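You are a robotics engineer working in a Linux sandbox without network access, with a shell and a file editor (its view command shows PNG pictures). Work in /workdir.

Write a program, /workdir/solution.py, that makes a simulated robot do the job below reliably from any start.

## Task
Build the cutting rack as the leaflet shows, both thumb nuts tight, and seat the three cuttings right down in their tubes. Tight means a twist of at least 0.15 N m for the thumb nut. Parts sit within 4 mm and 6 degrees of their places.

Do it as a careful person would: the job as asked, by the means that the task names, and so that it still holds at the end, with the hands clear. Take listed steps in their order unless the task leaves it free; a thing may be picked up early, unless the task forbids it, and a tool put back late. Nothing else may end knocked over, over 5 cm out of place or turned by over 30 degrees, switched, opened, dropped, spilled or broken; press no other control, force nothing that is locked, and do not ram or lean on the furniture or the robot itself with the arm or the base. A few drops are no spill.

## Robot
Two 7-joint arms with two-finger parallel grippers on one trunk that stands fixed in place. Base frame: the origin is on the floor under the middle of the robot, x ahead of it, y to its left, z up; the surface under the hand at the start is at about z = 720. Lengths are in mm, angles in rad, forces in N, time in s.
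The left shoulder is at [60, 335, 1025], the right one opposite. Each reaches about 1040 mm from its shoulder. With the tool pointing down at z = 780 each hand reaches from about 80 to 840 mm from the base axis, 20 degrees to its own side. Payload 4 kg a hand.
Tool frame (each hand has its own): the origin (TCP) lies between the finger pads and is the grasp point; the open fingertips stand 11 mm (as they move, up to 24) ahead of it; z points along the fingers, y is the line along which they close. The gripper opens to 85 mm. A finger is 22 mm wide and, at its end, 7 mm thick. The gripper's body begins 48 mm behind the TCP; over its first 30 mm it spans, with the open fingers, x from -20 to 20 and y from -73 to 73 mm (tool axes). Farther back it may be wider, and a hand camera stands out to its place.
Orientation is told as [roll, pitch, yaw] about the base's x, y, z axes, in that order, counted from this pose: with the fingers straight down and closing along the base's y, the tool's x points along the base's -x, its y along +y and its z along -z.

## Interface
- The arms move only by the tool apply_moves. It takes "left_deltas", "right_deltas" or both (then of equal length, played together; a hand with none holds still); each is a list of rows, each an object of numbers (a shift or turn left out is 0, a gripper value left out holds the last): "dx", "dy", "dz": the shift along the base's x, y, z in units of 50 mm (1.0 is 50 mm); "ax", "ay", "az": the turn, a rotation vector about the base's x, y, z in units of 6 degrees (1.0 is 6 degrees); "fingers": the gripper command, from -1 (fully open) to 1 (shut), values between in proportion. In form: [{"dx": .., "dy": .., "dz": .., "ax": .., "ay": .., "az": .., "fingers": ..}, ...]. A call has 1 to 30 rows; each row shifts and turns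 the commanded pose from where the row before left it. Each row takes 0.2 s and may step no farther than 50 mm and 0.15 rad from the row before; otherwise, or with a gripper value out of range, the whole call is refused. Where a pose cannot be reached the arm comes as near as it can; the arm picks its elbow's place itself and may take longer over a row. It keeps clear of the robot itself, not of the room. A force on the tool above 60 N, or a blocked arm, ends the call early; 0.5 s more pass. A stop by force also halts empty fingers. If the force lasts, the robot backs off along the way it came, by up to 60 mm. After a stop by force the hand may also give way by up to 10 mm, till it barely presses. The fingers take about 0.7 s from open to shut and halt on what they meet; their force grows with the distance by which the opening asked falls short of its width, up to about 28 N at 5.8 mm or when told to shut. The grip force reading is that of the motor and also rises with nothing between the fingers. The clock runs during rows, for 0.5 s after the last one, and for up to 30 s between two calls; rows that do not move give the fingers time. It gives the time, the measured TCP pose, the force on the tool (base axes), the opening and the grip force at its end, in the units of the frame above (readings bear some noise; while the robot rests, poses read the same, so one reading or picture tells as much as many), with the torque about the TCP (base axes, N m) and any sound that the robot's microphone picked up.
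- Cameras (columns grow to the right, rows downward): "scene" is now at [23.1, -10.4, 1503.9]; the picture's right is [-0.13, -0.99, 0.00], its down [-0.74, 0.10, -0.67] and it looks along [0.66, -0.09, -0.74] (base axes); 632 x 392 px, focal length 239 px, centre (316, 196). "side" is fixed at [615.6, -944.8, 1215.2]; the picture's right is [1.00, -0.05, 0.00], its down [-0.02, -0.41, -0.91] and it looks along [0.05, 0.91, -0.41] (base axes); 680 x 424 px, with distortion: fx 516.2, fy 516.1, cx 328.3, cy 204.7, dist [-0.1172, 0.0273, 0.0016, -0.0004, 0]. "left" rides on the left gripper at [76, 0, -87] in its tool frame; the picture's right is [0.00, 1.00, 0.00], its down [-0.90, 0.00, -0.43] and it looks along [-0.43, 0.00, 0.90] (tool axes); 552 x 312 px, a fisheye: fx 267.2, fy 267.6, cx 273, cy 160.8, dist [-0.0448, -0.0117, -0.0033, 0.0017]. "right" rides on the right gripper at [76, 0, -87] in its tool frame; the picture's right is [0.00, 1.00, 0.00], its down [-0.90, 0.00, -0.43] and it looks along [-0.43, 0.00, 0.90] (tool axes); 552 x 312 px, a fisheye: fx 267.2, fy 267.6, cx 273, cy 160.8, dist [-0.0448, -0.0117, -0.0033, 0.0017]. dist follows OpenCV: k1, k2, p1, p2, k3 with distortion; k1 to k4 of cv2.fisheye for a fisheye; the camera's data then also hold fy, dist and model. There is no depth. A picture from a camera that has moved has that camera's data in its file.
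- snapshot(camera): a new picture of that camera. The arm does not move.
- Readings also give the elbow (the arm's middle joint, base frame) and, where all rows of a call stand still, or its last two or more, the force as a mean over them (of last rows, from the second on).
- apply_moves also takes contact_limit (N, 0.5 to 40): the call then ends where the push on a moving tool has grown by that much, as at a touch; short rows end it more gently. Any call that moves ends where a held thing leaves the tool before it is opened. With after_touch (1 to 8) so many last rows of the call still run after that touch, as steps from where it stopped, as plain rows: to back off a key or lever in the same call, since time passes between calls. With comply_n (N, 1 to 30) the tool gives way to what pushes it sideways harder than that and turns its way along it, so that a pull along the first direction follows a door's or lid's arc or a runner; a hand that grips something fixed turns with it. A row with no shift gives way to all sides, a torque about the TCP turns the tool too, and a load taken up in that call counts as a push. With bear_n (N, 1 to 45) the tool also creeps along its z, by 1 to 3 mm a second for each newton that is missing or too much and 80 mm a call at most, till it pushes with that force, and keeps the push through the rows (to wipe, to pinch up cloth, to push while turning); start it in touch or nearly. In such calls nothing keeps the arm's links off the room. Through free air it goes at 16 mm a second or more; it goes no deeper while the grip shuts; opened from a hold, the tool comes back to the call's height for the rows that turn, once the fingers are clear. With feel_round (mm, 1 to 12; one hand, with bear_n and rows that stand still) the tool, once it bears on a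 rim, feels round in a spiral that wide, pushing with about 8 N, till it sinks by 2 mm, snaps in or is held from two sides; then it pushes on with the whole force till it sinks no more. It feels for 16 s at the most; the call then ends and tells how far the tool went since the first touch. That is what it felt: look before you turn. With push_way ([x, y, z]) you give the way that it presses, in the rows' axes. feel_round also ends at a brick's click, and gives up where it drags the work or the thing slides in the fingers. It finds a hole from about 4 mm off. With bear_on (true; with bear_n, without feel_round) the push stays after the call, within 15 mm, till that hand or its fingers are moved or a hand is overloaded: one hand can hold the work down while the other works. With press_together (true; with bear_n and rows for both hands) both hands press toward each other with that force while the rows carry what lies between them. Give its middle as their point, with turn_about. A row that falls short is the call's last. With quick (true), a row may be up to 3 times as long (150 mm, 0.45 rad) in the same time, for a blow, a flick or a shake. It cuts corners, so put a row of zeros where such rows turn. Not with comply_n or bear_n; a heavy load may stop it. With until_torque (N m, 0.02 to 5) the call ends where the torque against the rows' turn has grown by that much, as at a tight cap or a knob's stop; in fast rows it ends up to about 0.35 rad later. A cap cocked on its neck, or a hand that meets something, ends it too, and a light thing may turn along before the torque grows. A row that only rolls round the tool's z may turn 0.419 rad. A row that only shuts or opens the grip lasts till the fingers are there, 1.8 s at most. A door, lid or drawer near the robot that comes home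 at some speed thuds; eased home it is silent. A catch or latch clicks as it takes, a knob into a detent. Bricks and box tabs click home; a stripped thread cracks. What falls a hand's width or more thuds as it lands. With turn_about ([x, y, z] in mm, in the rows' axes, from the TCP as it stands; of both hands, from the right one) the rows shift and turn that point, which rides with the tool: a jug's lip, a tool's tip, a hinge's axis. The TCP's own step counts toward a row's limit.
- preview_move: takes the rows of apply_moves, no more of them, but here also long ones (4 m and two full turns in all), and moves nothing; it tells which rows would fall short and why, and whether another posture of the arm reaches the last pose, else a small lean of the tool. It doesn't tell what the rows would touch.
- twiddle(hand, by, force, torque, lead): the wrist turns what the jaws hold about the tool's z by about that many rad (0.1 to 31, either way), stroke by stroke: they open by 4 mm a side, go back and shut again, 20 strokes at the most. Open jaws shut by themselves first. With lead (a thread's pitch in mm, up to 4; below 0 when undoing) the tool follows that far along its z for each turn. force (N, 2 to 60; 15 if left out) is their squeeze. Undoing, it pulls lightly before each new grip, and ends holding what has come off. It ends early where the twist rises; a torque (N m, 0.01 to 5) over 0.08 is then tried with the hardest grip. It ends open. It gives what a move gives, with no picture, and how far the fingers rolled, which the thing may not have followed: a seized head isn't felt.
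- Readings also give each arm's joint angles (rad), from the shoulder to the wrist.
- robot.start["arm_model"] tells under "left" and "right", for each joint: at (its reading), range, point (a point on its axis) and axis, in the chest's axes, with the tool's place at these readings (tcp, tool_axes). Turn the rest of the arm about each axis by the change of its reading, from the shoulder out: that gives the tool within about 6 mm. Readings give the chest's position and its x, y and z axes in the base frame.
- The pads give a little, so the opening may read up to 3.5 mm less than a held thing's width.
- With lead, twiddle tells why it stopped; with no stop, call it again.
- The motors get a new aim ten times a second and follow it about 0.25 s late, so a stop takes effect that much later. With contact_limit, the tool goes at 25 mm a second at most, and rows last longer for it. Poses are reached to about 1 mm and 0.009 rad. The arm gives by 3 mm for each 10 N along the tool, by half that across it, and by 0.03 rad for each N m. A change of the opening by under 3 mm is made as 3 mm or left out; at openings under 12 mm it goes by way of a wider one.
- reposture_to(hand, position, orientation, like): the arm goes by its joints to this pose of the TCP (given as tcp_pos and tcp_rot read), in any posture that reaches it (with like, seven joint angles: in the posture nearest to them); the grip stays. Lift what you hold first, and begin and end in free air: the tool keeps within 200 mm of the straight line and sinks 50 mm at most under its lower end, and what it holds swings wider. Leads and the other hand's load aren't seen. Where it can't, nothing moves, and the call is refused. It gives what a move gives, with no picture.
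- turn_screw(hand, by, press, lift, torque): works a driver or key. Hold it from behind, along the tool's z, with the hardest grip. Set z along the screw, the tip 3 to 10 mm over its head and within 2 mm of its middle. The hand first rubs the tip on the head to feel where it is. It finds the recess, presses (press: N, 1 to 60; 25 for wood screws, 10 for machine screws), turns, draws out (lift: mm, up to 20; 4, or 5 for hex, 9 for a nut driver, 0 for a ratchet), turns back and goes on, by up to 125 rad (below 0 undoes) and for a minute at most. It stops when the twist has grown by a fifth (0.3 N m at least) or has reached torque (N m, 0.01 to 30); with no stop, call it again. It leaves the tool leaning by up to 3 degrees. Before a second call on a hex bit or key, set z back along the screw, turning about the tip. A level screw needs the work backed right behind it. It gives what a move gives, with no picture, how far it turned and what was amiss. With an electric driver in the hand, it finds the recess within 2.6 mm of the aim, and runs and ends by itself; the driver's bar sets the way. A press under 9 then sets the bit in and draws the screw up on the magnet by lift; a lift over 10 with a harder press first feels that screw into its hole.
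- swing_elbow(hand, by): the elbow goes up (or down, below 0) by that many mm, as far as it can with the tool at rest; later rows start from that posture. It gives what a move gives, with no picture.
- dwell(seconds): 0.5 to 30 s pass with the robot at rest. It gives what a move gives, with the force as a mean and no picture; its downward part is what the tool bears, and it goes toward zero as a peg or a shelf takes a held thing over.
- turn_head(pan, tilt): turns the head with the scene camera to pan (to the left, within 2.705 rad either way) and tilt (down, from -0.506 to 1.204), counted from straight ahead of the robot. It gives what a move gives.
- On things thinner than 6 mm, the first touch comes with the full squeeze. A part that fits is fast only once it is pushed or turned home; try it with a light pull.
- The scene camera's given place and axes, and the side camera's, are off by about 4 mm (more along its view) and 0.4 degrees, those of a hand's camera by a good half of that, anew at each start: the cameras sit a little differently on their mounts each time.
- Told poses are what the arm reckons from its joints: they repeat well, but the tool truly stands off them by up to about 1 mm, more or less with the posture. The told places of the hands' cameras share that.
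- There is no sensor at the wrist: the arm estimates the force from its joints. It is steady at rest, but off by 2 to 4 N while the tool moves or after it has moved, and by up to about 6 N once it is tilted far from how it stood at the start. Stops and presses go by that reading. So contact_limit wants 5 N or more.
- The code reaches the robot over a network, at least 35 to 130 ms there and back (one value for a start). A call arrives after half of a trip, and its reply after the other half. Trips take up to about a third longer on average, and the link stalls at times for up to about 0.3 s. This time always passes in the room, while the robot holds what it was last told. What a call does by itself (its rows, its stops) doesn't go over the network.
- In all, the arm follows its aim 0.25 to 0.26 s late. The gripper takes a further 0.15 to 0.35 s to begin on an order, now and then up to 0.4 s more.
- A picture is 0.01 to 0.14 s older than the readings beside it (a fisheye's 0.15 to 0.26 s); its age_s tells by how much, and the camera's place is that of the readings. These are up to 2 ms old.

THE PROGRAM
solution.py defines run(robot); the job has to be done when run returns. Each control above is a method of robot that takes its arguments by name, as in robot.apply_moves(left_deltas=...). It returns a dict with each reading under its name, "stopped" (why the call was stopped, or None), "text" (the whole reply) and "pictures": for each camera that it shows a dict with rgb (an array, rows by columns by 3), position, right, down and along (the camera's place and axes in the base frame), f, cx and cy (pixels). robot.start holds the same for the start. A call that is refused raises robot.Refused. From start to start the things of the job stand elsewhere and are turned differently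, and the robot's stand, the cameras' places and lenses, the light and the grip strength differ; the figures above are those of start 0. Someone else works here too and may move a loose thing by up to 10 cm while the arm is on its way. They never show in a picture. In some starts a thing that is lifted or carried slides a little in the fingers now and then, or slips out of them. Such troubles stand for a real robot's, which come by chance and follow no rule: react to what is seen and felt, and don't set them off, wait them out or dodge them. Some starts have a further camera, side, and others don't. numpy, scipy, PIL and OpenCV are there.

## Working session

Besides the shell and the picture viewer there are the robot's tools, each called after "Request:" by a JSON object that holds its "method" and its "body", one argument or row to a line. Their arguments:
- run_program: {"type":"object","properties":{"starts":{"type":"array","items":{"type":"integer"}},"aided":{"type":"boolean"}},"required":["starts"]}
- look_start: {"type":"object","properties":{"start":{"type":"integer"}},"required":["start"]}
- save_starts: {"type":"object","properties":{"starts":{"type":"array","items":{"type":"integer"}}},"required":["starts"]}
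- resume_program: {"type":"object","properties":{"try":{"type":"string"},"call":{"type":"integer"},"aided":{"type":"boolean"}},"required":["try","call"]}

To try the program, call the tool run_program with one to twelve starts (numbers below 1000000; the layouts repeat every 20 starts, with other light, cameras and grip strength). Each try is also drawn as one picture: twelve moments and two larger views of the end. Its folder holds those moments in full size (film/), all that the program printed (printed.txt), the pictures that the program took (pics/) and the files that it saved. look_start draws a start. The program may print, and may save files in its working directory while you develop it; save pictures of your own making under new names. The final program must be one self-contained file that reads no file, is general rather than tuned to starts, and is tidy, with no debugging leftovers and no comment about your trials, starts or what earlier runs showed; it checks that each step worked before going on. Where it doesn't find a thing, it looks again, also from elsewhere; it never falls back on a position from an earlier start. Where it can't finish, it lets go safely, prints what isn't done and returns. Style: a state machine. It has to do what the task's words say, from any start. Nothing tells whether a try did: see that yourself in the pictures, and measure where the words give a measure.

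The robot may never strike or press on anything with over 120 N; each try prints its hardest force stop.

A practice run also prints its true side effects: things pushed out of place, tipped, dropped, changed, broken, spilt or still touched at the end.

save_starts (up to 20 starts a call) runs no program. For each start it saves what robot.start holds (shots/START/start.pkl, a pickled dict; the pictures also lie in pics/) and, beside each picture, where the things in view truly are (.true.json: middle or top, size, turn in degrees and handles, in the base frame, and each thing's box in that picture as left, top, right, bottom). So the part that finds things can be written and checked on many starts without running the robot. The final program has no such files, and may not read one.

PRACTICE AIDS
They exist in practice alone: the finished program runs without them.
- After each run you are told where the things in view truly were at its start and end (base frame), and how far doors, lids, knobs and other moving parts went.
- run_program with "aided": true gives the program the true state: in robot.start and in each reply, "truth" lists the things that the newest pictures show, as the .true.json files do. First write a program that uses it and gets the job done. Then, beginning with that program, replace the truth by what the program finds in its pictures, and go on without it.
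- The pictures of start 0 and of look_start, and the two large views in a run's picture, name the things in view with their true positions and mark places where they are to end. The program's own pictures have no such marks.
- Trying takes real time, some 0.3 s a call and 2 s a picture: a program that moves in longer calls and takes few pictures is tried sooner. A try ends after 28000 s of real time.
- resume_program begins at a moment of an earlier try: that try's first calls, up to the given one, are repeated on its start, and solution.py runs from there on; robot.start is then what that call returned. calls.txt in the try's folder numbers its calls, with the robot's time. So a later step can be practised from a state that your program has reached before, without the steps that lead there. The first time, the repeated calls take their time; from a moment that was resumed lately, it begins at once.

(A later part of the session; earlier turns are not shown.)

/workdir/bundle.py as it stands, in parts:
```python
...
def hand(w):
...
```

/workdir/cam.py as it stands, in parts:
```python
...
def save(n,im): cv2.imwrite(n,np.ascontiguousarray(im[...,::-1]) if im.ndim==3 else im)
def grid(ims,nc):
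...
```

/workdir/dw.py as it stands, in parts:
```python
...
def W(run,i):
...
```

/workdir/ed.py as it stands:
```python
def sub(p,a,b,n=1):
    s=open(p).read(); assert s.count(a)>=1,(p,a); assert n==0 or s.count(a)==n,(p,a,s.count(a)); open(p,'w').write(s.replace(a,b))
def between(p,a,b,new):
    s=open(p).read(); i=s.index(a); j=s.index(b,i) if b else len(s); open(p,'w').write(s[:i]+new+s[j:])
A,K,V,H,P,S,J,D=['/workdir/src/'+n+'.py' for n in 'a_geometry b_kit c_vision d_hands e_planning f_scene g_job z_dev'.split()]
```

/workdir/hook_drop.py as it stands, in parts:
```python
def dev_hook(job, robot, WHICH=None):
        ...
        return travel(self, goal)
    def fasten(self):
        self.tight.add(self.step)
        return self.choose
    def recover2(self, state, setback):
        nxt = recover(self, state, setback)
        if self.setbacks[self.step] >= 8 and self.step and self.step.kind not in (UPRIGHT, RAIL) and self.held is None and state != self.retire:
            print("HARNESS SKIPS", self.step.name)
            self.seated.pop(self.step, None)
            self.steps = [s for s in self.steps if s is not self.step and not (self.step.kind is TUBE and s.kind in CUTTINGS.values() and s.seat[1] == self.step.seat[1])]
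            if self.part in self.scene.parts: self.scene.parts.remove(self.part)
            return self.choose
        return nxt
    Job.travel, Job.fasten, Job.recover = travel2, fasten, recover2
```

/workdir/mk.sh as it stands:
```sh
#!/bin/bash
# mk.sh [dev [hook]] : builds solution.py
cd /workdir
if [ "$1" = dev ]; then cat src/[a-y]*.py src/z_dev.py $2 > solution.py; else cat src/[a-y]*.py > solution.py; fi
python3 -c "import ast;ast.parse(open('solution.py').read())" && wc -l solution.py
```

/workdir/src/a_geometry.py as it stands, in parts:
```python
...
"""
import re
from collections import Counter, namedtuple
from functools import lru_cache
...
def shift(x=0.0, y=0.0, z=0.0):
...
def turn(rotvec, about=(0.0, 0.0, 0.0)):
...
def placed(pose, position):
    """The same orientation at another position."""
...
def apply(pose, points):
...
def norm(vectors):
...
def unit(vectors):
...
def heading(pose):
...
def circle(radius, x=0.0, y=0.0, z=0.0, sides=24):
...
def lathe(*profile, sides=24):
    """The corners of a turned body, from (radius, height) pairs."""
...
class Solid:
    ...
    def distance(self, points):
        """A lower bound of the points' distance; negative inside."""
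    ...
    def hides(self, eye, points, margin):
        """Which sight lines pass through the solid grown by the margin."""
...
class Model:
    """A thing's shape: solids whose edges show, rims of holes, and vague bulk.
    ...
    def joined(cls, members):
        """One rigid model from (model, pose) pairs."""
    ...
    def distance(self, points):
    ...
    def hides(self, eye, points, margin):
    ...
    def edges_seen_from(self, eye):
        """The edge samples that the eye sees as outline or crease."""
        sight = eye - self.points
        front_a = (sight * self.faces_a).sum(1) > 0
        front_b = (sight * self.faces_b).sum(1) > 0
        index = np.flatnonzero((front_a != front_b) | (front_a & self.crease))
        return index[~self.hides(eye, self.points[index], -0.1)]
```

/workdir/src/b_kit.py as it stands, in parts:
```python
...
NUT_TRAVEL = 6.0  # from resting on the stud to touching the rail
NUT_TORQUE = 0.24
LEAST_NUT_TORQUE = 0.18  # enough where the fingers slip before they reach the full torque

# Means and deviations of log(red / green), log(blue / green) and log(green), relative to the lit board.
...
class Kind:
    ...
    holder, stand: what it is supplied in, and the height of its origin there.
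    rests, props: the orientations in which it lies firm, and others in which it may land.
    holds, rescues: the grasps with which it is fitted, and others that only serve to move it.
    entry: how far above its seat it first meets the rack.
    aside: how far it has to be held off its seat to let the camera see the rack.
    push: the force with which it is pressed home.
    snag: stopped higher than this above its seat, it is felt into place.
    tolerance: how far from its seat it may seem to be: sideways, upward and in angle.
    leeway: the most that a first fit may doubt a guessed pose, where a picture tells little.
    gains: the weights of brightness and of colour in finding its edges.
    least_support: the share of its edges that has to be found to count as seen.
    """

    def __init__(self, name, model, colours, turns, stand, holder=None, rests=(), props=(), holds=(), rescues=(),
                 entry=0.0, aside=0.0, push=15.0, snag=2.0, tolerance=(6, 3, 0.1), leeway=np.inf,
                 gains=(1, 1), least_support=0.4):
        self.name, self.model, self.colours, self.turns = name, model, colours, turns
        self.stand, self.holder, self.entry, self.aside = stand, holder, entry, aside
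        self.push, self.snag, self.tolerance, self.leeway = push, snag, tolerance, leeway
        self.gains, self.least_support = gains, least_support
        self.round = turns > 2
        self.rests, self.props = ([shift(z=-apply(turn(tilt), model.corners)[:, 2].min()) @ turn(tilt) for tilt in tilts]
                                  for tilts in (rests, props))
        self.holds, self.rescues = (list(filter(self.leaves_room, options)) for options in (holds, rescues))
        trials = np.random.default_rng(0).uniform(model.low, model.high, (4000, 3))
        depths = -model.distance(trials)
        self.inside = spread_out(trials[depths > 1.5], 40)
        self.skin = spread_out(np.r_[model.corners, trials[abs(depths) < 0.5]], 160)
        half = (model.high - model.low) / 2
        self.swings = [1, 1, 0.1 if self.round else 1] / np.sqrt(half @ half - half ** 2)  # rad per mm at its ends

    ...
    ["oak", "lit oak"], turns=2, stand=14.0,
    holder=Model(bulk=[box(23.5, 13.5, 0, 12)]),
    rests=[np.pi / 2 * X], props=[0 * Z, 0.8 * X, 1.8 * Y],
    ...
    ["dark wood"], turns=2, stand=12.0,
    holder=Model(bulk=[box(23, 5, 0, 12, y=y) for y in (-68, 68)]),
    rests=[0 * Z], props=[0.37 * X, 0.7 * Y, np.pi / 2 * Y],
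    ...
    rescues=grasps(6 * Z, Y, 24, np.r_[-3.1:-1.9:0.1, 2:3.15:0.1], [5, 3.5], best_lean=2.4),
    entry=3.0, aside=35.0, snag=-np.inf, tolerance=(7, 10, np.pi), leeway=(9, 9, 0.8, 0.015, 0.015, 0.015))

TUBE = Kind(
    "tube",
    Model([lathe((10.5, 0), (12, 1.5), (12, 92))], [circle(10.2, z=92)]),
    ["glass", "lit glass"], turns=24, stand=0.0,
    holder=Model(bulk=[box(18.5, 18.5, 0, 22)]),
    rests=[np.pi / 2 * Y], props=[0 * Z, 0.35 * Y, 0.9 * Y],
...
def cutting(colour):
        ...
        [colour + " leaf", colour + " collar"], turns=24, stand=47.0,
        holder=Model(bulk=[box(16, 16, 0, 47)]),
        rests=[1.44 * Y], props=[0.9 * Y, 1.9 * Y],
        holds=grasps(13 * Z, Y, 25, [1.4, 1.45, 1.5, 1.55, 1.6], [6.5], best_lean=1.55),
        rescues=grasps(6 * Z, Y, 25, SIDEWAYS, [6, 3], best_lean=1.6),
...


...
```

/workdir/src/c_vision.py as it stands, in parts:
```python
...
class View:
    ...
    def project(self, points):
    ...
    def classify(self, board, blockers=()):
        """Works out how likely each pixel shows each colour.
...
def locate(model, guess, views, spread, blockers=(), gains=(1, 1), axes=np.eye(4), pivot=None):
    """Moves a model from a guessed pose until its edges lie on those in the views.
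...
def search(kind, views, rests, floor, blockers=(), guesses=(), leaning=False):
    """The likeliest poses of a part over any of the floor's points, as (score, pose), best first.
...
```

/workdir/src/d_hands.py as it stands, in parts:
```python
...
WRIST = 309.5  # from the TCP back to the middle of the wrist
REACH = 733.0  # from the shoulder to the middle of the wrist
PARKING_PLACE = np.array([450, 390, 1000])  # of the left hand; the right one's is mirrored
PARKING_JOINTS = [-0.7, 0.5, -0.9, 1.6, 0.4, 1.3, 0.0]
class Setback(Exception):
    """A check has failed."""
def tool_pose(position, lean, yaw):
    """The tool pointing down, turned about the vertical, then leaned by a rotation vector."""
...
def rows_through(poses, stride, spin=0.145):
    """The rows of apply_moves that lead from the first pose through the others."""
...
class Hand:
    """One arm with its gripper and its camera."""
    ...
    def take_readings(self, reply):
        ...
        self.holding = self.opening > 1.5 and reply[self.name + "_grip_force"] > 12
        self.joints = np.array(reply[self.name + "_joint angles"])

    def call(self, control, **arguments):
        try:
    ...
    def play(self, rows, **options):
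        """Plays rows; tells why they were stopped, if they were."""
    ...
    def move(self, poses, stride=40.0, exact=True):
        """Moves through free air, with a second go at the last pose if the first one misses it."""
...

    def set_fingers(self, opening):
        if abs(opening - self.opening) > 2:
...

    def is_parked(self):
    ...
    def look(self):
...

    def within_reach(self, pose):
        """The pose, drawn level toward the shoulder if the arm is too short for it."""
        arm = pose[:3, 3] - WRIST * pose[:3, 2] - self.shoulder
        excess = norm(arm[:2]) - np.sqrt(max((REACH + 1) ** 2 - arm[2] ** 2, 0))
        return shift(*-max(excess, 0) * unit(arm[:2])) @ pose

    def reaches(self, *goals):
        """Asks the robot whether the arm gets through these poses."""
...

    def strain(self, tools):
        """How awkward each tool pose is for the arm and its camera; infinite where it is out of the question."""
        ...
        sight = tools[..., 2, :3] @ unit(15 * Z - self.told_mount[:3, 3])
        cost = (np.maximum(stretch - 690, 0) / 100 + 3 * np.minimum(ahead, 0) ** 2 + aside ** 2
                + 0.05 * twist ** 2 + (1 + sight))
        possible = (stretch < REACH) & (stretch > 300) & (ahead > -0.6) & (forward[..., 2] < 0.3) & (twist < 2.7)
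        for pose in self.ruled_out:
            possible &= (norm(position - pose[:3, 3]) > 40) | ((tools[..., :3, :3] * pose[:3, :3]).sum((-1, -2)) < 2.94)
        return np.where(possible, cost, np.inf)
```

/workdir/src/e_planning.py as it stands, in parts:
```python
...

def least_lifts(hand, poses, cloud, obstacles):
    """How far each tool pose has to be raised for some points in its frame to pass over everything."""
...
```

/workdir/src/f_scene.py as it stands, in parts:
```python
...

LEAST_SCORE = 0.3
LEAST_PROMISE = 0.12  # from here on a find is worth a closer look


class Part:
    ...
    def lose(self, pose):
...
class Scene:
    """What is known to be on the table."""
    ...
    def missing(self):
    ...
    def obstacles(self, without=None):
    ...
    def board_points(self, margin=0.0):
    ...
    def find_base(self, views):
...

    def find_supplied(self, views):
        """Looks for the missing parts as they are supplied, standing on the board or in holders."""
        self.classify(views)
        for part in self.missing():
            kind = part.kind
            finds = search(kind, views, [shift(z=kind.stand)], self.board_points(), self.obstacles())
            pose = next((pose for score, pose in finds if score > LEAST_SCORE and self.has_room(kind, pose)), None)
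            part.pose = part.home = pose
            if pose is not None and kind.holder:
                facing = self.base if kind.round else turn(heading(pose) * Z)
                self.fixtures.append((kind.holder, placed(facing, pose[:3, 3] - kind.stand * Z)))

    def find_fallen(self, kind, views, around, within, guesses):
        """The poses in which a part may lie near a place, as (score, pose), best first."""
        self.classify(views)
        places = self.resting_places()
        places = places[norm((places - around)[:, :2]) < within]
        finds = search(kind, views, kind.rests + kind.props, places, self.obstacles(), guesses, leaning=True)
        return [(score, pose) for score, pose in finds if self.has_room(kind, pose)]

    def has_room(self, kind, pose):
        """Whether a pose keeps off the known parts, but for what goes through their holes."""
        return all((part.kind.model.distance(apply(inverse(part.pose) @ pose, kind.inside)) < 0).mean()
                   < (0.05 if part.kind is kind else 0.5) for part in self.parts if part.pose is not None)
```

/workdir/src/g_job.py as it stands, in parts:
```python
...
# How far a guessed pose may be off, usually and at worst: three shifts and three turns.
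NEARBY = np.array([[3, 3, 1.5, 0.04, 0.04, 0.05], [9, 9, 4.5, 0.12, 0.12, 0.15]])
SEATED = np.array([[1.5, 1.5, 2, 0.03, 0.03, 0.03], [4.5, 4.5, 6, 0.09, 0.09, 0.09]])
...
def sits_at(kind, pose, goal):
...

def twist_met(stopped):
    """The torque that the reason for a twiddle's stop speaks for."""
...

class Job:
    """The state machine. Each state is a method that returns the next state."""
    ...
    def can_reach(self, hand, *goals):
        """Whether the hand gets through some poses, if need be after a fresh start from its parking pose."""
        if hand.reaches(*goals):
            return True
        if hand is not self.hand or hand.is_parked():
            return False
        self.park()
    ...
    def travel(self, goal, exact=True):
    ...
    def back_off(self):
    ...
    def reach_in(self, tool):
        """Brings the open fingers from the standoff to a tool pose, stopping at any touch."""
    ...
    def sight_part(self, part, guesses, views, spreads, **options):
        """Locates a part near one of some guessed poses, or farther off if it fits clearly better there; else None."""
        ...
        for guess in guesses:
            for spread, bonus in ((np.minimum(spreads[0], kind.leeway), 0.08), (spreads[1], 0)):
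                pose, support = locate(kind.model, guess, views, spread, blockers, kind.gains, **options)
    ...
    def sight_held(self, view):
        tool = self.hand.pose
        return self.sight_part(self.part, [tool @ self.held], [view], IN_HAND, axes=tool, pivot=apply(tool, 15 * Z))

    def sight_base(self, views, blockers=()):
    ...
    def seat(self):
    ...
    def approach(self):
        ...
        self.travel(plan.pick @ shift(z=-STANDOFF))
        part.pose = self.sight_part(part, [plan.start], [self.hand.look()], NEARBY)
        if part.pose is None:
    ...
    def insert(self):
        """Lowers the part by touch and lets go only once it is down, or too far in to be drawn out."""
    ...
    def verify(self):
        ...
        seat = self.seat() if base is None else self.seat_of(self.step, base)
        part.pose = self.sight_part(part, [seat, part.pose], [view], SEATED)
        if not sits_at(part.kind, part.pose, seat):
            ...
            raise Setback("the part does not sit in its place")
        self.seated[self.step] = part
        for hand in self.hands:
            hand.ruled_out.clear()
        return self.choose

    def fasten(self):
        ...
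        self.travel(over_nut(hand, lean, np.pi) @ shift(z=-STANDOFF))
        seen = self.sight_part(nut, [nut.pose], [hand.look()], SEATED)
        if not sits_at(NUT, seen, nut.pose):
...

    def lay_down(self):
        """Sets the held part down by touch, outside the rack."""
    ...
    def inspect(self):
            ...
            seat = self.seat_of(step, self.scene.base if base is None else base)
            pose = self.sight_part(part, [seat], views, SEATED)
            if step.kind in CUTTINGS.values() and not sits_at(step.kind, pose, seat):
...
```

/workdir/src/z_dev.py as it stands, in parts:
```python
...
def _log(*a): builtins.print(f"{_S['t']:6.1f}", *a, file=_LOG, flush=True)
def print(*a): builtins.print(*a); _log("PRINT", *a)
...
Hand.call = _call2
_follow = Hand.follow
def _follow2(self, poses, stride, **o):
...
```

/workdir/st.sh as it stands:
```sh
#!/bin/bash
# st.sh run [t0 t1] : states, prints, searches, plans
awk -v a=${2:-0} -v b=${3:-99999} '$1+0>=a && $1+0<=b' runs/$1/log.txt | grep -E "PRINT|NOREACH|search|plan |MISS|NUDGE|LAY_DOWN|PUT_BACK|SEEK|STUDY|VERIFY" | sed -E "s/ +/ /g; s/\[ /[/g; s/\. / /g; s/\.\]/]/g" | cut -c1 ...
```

```bash
cd /workdir && cp -r src old/src_030 && cat > /tmp/e1.py <<'EOF'
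import sys; sys.path.insert(0,'/workdir')
from ed import *
sub(A,"import re\n","")
# glass
sub(A,'''        return index[~self.hides(eye, self.points[index], -0.1)]
''','''        return index[~self.hides(eye, self.points[index], -0.1)]


class Vessel(Model):
    """A model with an open top, through which the rim of its floor shows."""

    def edges_seen_from(self, eye):
        floor = np.flatnonzero(self.distance(self.points) < -1)
        rim = self.points[floor]
        depth = self.high[2] - rim[0, 2]
        at_mouth = rim + (eye - rim) * depth / max(eye[2] - rim[0, 2], depth)
        return np.r_[super().edges_seen_from(eye), floor[norm(at_mouth[:, :2]) < norm(rim[0, :2]) - 0.7]]
''')
sub(K,'''NUT_TORQUE = 0.24
LEAST_NUT_TORQUE = 0.18  # enough where the fingers slip before they reach the full torque
''','''TIGHT = 0.15  # N m
''')
sub(K,'''    leeway: the most that a first fit may doubt a guessed pose, where a picture tells little.
''','''    leeway, leeway_held: the most that a fit may doubt a guessed pose, where a picture tells little.
''')
sub(K,'''leeway=np.inf,
                 gains=(1, 1), least_support=0.4):''','''leeway=np.inf,
                 leeway_held=np.inf, gains=(1, 1), least_support=0.4):''')
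sub(K,'''        self.push, self.snag, self.tolerance, self.leeway = push, snag, tolerance, leeway
        self.gains, self.least_support = gains, least_support
''','''        self.push, self.snag, self.tolerance = push, snag, tolerance
        self.leeway, self.leeway_held, self.gains, self.least_support = leeway, leeway_held, gains, least_support
''')
sub(K,"holder=Model(bulk=[box(23.5, 13.5, 0, 12)])","holder=Model([box(23.5, 13.5, 0, 12)])")
sub(K,"holder=Model(bulk=[box(23, 5, 0, 12, y=y) for y in (-68, 68)])","holder=Model([box(23, 5, 0, 12, y=y) for y in (-68, 68)])")
sub(K,"holder=Model(bulk=[box(18.5, 18.5, 0, 22)])","holder=Model([box(18.5, 18.5, 0, 22)])")
sub(K,"holder=Model(bulk=[box(16, 16, 0, 47)])","holder=Model([box(16, 16, 0, 47)])")
sub(K,"tolerance=(7, 10, np.pi), leeway=(9, 9, 0.8, 0.015, 0.015, 0.015))","tolerance=(7, 10, np.pi),\n    leeway=(9, 9, 0.8, 0.015, 0.015, 0.05), leeway_held=(9, 9, 0.8, 0.015, 0.015, 0.015))")
sub(K,"Model([lathe((10.5, 0), (12, 1.5), (12, 92))], [circle(10.2, z=92)]),","Vessel([lathe((10.5, 0), (12, 1.5), (12, 92))], [circle(10.2, z=92), circle(10.3, z=2)]),")
sub(K,"[1.4, 1.45, 1.5, 1.55, 1.6], [6.5], best_lean=1.55)","[1.52, 1.57], [6.5], best_lean=1.55)")
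# hands
sub(H,"REACH = 733.0  # from the shoulder to the middle of the wrist\n","LEAST_REACH, REACH = 300.0, 733.0  # from the shoulder to the middle of the wrist\n")
between(H,"    def within_reach","    def reaches",'''    def within_reach(self, pose):
        """The pose, moved level to or from the shoulder if it is too far or too near for the arm."""
        arm = pose[:3, 3] - WRIST * pose[:3, 2] - self.shoulder
        limits = np.sqrt(np.maximum(np.square([LEAST_REACH - 10, REACH + 1]) - arm[2] ** 2, 0))
        return shift(*(np.clip(norm(arm[:2]), *limits) - norm(arm[:2])) * unit(arm[:2])) @ pose

''')
sub(H,'''        cost = (np.maximum(stretch - 690, 0) / 100 + 3 * np.minimum(ahead, 0) ** 2 + aside ** 2
                + 0.05 * twist ** 2 + (1 + sight))
        possible = (stretch < REACH) & (stretch > 300) & (ahead > -0.6) & (forward[..., 2] < 0.3) & (twist < 2.7)
''','''        cost = (np.abs(stretch - np.clip(stretch, 380, 690)) / 100 + 3 * np.minimum(ahead, 0) ** 2 + aside ** 2
                + 0.05 * twist ** 2 + (1 + sight))
        possible = ((LEAST_REACH < stretch) & (stretch < REACH)
                    & (ahead > -0.6) & (forward[..., 2] < 0.3) & (twist < 2.7))
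''')
sub(H,"pose[:3, 3]) > 40) |","pose[:3, 3]) > 60) |")
sub(H,'''        self.joints = np.array(reply[self.name + "_joint angles"])
''','''        self.joints = np.array(reply[self.name + "_joint angles"])
        self.torque = np.array(reply[self.name + "_torque"])
''')
sub(H,'''    def set_fingers(self, opening):''','''    def wrench(self, angle):
        """One slow clockwise stroke with the hardest grip; tells the twist that letting go takes off the wrist."""
        opening = self.opening
        self.set_fingers(0)
        self.play(rows_through([self.pose, self.pose @ turn(angle * Z)], 5.0, spin=0.04))
        strained = self.torque
        self.set_fingers(opening)
        return float((self.torque - strained) @ self.pose[:3, 2])

    def set_fingers(self, opening):''')
# scene
between(S,"    def find_supplied","    def find_fallen",'''    def find_supplied(self, views):
        """Looks for the missing parts as they are supplied, standing on the board or in holders."""
        self.classify(views)
        for kind in SUPPLY:
            wanted = [part for part in self.missing() if part.kind is kind]
            finds = search(kind, views, [shift(z=kind.stand)], self.board_points(), self.obstacles()) if wanted else []
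            if kind.holder:
                finds = [self.refit_with_holder(kind, views, *find) for find in finds[:6]]
            for score, pose in sorted(finds, key=lambda find: -find[0]):
                if wanted and score > LEAST_SUPPLY_SCORE and self.has_room(kind, pose):
                    part = wanted.pop()
                    part.pose = part.home = pose
                    if kind.holder:
                        self.fixtures.append((kind.holder, pose @ shift(z=-kind.stand)))

    def refit_with_holder(self, kind, views, score, pose):
        """A find's score and pose, taking the edges of the holder under it into account."""
        both = Model.joined([(kind.model, np.eye(4)), (kind.holder, shift(z=-kind.stand))])
        facing = self.base if kind.round else turn(heading(pose) * Z)
        pose, support = locate(both, placed(facing, pose[:3, 3]), views, (4, 4, 1, 0.005, 0.005, 0.03), self.obstacles())
        return np.sqrt(score * support), pose

''')
sub(S,"LEAST_SCORE = 0.3\n","LEAST_SCORE = 0.3\nLEAST_SUPPLY_SCORE = 0.35\n")
# job
sub(J,"NEARBY = np.array([[3, 3, 1.5, 0.04, 0.04, 0.05], [9, 9, 4.5, 0.12, 0.12, 0.15]])","NEARBY = np.array([[3, 3, 1.5, 0.04, 0.04, 0.05], [9, 9, 1.5, 0.04, 0.04, 0.15]])")
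between(J,"def twist_met","class Job","")
sub(J,'''        if hand is not self.hand or hand.is_parked():
''','''        if self.hand.is_parked():
''')
sub(J,'''"""Whether the hand gets through some poses, if need be after a fresh start from its parking pose."""''','''"""Whether the hand gets through some poses, if need be after a fresh start with both hands parked."""''')
sub(J,"for spread, bonus in ((np.minimum(spreads[0], kind.leeway), 0.08), (spreads[1], 0)):","for spread, bonus in zip(spreads, (0.08, 0)):")
sub(J,'''        tool = self.hand.pose
        return self.sight_part(self.part, [tool @ self.held], [view], IN_HAND, axes=tool, pivot=apply(tool, 15 * Z))
''','''        tool, spreads = self.hand.pose, [np.minimum(IN_HAND[0], self.part.kind.leeway_held), IN_HAND[1]]
        return self.sight_part(self.part, [tool @ self.held], [view], spreads, axes=tool, pivot=apply(tool, 15 * Z))

    def sight_seated(self, part, guesses, views):
        return self.sight_part(part, guesses, views, [np.minimum(SEATED[0], part.kind.leeway), SEATED[1]])
''')
sub(J,"[self.hand.look()], NEARBY)","[self.hand.look()], np.minimum(NEARBY, part.kind.leeway))")
sub(J,"self.sight_part(part, [seat, part.pose], [view], SEATED)","self.sight_seated(part, [seat, part.pose], [view])")
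sub(J,"self.sight_part(nut, [nut.pose], [hand.look()], SEATED)","self.sight_seated(nut, [nut.pose], [hand.look()])")
sub(J,"self.sight_part(part, [seat], views, SEATED)","self.sight_seated(part, [seat], views)")
sub(J,'''        self.seated[self.step] = part
''','''        self.seated[self.step] = part
        if part.kind is not NUT:
            part.pose = self.seat()
''')
EOF
python3 /tmp/e1.py && grep -n "FASTEN" -A9 runs/030_start23/log.txt | cut -c1-220 | head -60
```

```text
199: 224.3 FASTEN right thumb nut
200- 225.7     r apply_m 1  -> [ 710.5 -168.9  895.2] f[ 13   7 -99] y-2.64 j[-0.  -0.6  0.5  1.2  0. ] w39.9 F [-0.2, 0.0, -0.9] 
201- 227.9     r apply_m 8  -> [ 717.9 -165.5  893.7] f[   0    0 -100] y3.14 j[ 0.1 -0.5  0.4  1.5 -0.4] w39.9 F [0.5, -1.2, 0.7] 
202- 227.9     look 30 
203- 227.9       fit thumb nut 0.75 [ 717.3 -166.1  825. ] moved [1.  0.3 0.5] [ 0.2 -0.3 -0. ] tilt 8.5 TRUE [719.0, -165.0, 833.0] err [-0.9 -0.3 -0.6] yaw -106.0 tilt 0
204- 227.9       fit thumb nut 0.84 [ 719.3 -165.1  826.5] moved [3.  1.2 2. ] [ 5.2 -7.  -0.1] tilt 0.5 TRUE [719.0, -165.0, 833.0] err [ 0.3 -0.   1. ] yaw -106.0 tilt 0
205- 229.0     r apply_m 2  -> [ 718.1 -164.9  884.7] f[   0   -1 -100] y-3.14 j[ 0.1 -0.5  0.4  1.5 -0.4] w39.9 F [-1.5, -0.5, 0.4] 
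206- 232.1     r apply_m 13 {'contact_limit': 7.0} -> [ 716.8 -165.5  848.8] f[   0    0 -100] y3.14 j[ 0.1 -0.5  0.4  1.4 -0.4] w39.9 F [0.3, -0.2, -0.1] 
207- 266.2     r twiddle 0 {'by': 8, 'force': 15, 'torque': 0.24, 'lead': 1.0} -> [ 717.2 -165.1  848. ] f[   1    1 -100] y1.42 j[ 0.3  0.1 -0.1  1.3 -1.9] w35.3 F [0.2, 0.1, 0.6]  fingers rolled: 7.994
208- 269.4     r apply_m 13  -> [ 717.1 -164.9  849.9] f[   0    0 -100] y3.14 j[ 0.2 -0.2  0.2  1.4 -0.3] w35.3 F [-1.8, 0.0, 1.4] 
--
259: 484.8 FASTEN left thumb nut
260- 486.3     l apply_m 1  -> [696.   24.7 894.1] f[ 34 -19 -92] y2.61 j[ 0.2 -0.6  0.6  0.8 -0.3] w40.3 F [-1.2, 0.1, -0.1] 
261- 488.9     l apply_m 10  -> [710.1  17.3 893.7] f[   3   -2 -100] y3.14 j[ 0.4 -0.5  0.4  1.7 -0.5] w40.3 F [-0.8, -0.5, 1.3] 
262- 488.9     look 35 
263- 488.9       fit thumb nut 0.69 [717.6  13.9 824.2] moved [-1.2 -0.   1.3] [ 0.1  0.3 -0. ] tilt 1.7 TRUE [718.0, 14.0, 833.0] err [-0.6 -0.  -1.3] yaw -106.0 tilt 0
264- 488.9       fit thumb nut 0.75 [718.8  13.7 828.9] moved [-0.  -0.2  6. ] [-2.7  4.4 -0.9] tilt 4.1 TRUE [718.0, 14.0, 833.0] err [1.2 0.1 3.4] yaw -106.0 tilt 0
265- 490.1     l apply_m 2  -> [712.9  17.6 884.9] f[   3   -1 -100] y3.14 j[ 0.4 -0.5  0.4  1.7 -0.5] w40.3 F [-2.5, 0.8, 0.8] 
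266- 493.4     l apply_m 14 {'contact_limit': 7.0} -> [717.8  13.5 848. ] f[   2   -1 -100] y3.14 j[ 0.4 -0.4  0.4  1.6 -0.5] w40.3 F [-1.0, -0.2, 2.9] 
267- 527.4     l twiddle 0 {'by': 8, 'force': 15, 'torque': 0.24, 'lead': 1.0} -> [716.3  15.1 847.7] f[   3   -2 -100] y1.42 j[ 0.4 -0.3  0.3  1.6  1.2] w35.3 F [-1.0, 1.4, 0.7]  fingers rolled: 7.994
268- 530.8     l apply_m 13  -> [717.9  13.  848.9] f[   2   -1 -100] y-3.14 j[ 0.4 -0.2  0.2  1.7 -0.5] w35.3 F [-0.4, 0.4, 3.0] 
```

```bash
cd /workdir && cat > /tmp/e2.py <<'EOF'
import sys; sys.path.insert(0,'/workdir')
from ed import *
between(J,"    def fasten(self):","    def lay_down",'''    def fasten(self):
        """Spins the nut down the length of its thread, then tightens it."""
        nut = self.part
        hand, tool = plan_turning(self.hands, [*apply(nut.pose, 10 * Z)[:2], apply(self.scene.base, self.step.seat)[2] + 10])
        self.use(hand)
        hand.set_fingers(40)
        self.travel(tool @ shift(z=-STANDOFF))
        if not sits_at(NUT, self.sight_seated(nut, [nut.pose], [hand.look()]), nut.pose):
            del self.seated[self.step]
            nut.lose(nut.pose)
            raise Setback("the nut is not on its stud")
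        self.reach_in(tool)
        for _ in range(5):
            reply = hand.call("twiddle", hand=hand.name, by=8, force=15, torque=1.6 * TIGHT, lead=THREAD_PITCH)
            self.turned[self.step] += reply["fingers rolled"]
            hand.move([tool], 5)
            if reply["stopped"]:
                break
        twist = hand.tighten(tool)
        hand.set_fingers(45)
        self.back_off()
        if twist < TIGHT:
            raise Setback(f"the nut has only stood up to {twist:.2f} N m")
        if self.turned[self.step] < 0.6 * 2 * np.pi * NUT_TRAVEL / THREAD_PITCH:
            raise Setback("the nut jams before it is down")
        print(f"{self.step.name}: stands up to {twist:.2f} N m")
        self.tight.add(self.step)
        nut.pose = shift(z=-NUT_TRAVEL) @ nut.pose
        return self.choose

''')
sub(P,'''def least_lifts(''','''def plan_turning(hands, point):
    """A hand and its pose for turning a nut at a point, leaning as little as its reach allows."""
    for lean, hand in product(np.arange(0, 0.2, 0.005), hands):
        outward = unit((point - hand.shoulder) * [1, 1, 0])
        tool = tool_pose(point, lean * np.cross(outward, Z), np.pi) @ shift(z=-18.5)
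        if np.isfinite(hand.strain(tool)):
            return hand, tool
    raise Setback("the nut is out of reach")


def least_lifts(''')
between(H,"    def wrench","    def set_fingers",'''    def tighten(self, tool):
        """Makes slow clockwise strokes with the hardest grip; tells the greatest twist that they met.

        The strokes differ in length, as the pads hold better on some of a nut's facets, and there are
        more of them while the twist is marginal. It is read as what letting go takes off the wrist.
        """
        opening, twists = self.opening, []
        while len(twists) < 8 or len(twists) < 30 and 0.5 < sorted(twists)[-3] / TIGHT < 1.2:
            self.set_fingers(0)
            self.play(rows_through([self.pose, self.pose @ turn((0.5 + 0.15 * len(twists) % 0.4) * Z)], 5.0, spin=0.04))
            strained = self.torque
            self.set_fingers(opening)
            twists.append((self.torque - strained) @ tool[:3, 2])
            self.move([tool], 5)
        return max(twists)

''')
sub(D,'''_follow = Hand.follow''','''_tighten = Hand.tighten
def _tighten2(self, tool):
    seen = []
    sf = Hand.set_fingers
    def spy(s, o):
        b = s.torque; sf(s, o)
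        if o > 0: seen.append(round(float((s.torque - b) @ tool[:3, 2]), 2))
    Hand.set_fingers = spy
    try: return _tighten(self, tool)
    finally: Hand.set_fingers = sf; _log("      TWISTS", seen)
Hand.tighten = _tighten2
_follow = Hand.follow''')
EOF
python3 /tmp/e2.py && ./mk.sh dev && cat dv.py | head -30 && time python3 /tmp/sv.py 024_start0 025_start4 025_start5 025_start9 030_start22 030_start25 030_start26 030_start27 030_start32
```

```text
1859 solution.py
"""offline helpers"""
import pickle,glob,sys,os
import numpy as np, cv2
from cam import save,grid
G={}
for f in sorted(glob.glob('/workdir/src/[a-y]*.py')): exec(compile(open(f).read(),f,'exec'),G)
globals().update({k:v for k,v in G.items() if not k.startswith('__')})
np.set_printoptions(precision=2,suppress=True,linewidth=170)
RUNS=[f'runs/016_start{k}' for k in(1,2,3,4)]+[f'runs/017_start{k}' for k in(7,8,10,11,12,13,14,15)]
_c={}
def L(run):
    if run not in _c:
        _c.clear(); _c[run]={e['tag']:e for e in pickle.load(open(f'/workdir/{run}/log.pkl','rb'))}
    return _c[run]
def campose(p):
    T=np.eye(4); T[:3,:3]=Rotation.from_matrix(np.c_[p['right'],p['down'],p['along']]).as_matrix(); T[:3,3]=p['position']; return T
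def tcp(e):
    h=e['cam']; T=np.eye(4); T[:3,:3]=Rotation.from_euler('xyz',e['st'][h+'_tcp_rot']).as_matrix(); T=T@DOWN; T[:3,3]=e['st'][h+'_tcp_pos']; return T
def overlay(view,items,s=3,crop=None,pad=15,gamma=.75,blockers=()):
    E=[Edges(m,T,view,blockers) for m,T in items]
    U=np.concatenate([e.pixels for e in E])
    H,W=view.rgb.shape[:2]
    if crop is None:
        if len(U)==0: crop=(0,0,W,H)
        else: crop=(max(0,int(U[:,0].min()-pad)),max(0,int(U[:,1].min()-pad)),min(W,int(U[:,0].max()+pad)),min(H,int(U[:,1].max()+pad)))
    x0,y0,x1,y1=crop
    if s>20: s=s/max(x1-x0,y1-y0)
    im=(255*(view.rgb[y0:y1,x0:x1]/255.)**gamma).astype(np.uint8)
    im=cv2.resize(im,None,fx=s,fy=s,interpolation=cv2.INTER_CUBIC)
    for k,e in enumerate(E):
start0 missing [] 2.7 thu .66/.56 tub .44/.41 yel .40/.28
start4 missing [] 2.0 thu .71/.55 tub .45/.38 yel .39/.30
start5 missing [] 3.4 thu .66/.52 tub .41/.37 yel .36/.29
start9 missing [] 2.0 thu .72/.65 tub .40/.37 yel .39/.27
start22 missing [] 2.1 thu .68/.58 tub .42/.41 yel .40/.28
start25 missing [] 2.4 thu .61/.42 tub .46/.42 yel .37/.30
start26 missing ['thumb nut'] 2.6 thu .52/.27 tub .54/.47 yel .37/.29
start27 missing [] 1.9 thu .73/.71 tub .40/.40 yel .39/.28
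start32 missing [] 2.9 thu .56/.36 tub .57/.50 yel .35/.31
real	2m9.886s
user	3m43.627s
sys	0m2.248s
```

```bash
cd /workdir && ./st.sh 030_start26 0 60 | grep -i nut; ./st.sh 030_start32 0 60 | grep -i nut; cat > /tmp/n2.py <<'EOF'
import sys; sys.path.insert(0,'/workdir')
from nutset import *
ims=[]
for run in ['030_start26','030_start32','030_start25','030_start27']:
    vs=[W(run,i) for i in (2,3,4)]; s=Scene(); s.find_base(vs); s.classify(vs)
    tr=[t for v in vs for t in v.e['truth'] if 'nut' in t['name']][:2]
    f=search(NUT,vs,[shift()],s.board_points(),s.obstacles())
    print(run,[t['centre'] for t in tr],[(round(a,2),p[:3,3]) for a,p in f[:3]])
    for t in tr:
        T=shift(*t['centre'][:2],732)
        for v in vs[1:]:
            px=v.project(T[:3,3]+7*Z); x,y=map(int,px)
            c=v.rgb[max(0,y-20):y+20,max(0,x-20):x+20]
            ims.append(cv2.resize(c,(120,120),interpolation=cv2.INTER_CUBIC) if c.size else np.zeros((120,120,3),np.uint8))
save('/workdir/v/n2.png',grid(ims,8))
EOF
python3 /tmp/n2.py
```

```text
 29.0 search thumb nut 1 1.9s 0.52 [610 161 739] t1; 0.27 [611 235 740] t0; 0.19 [731 240 739] t0; 0.18 [608 -387 741] t0 TRUE [608.0, 160.0, 739.0] err [1.6 0.6 -0 ] yaw -90.0 tilt 0
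 29.0 search thumb nut 1 2.0s 0.27 [611 235 740] t0; 0.19 [731 240 739] t0; 0.18 [608 -387 741] t0; 0.15 [618 -357 740] t0 TRUE [608.0, 235.0, 739.0] err [2.5 0.1 0.6] yaw -90.0 tilt 0
 29.9 search thumb nut 1 2.7s 0.56 [608 159 738] t0; 0.36 [609 235 738] t0; 0.22 [609 -357 739] t0; 0.21 [608 -390 741] t0 TRUE [608.0, 160.0, 739.0] err [0.4 -1 -0.7] yaw -90.0 tilt 0
 29.9 search thumb nut 1 2.8s 0.36 [609 235 738] t0; 0.22 [609 -357 739] t0; 0.21 [608 -390 741] t0; 0.20 [689 -418 740] t0 TRUE [608.0, 235.0, 739.0] err [1.5 -0.2 -1.2] yaw -90.0 tilt 0
030_start26 [[608.0, 235.0, 739.0], [608.0, 160.0, 739.0]] [(np.float64(0.52), array([609.65, 160.54, 731.48])), (np.float64(0.27), array([610.56, 235.04, 732.11])), (np.float64(0.21), array([738.52, 241.65, 732.06]))]
030_start32 [[608.0, 235.0, 739.0], [608.0, 160.0, 739.0]] [(np.float64(0.56), array([608.42, 158.97, 730.81])), (np.float64(0.36), array([609.54, 234.76, 730.33])), (np.float64(0.22), array([736.63, 239.61, 732.83]))]
030_start25 [[608.0, 235.0, 739.0], [608.0, 160.0, 739.0]] [(np.float64(0.61), array([608.74, 159.48, 731.74])), (np.float64(0.42), array([608.72, 236.15, 730.66])), (np.float64(0.22), array([ 607.48, -314.4 ,  732.26]))]
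030_start27 [[608.0, 235.0, 739.0], [608.0, 160.0, 739.0]] [(np.float64(0.73), array([608.03, 160.43, 731.29])), (np.float64(0.71), array([607.73, 235.71, 731.1 ])), (np.float64(0.19), array([ 610.96, -399.71,  731.84]))]
```

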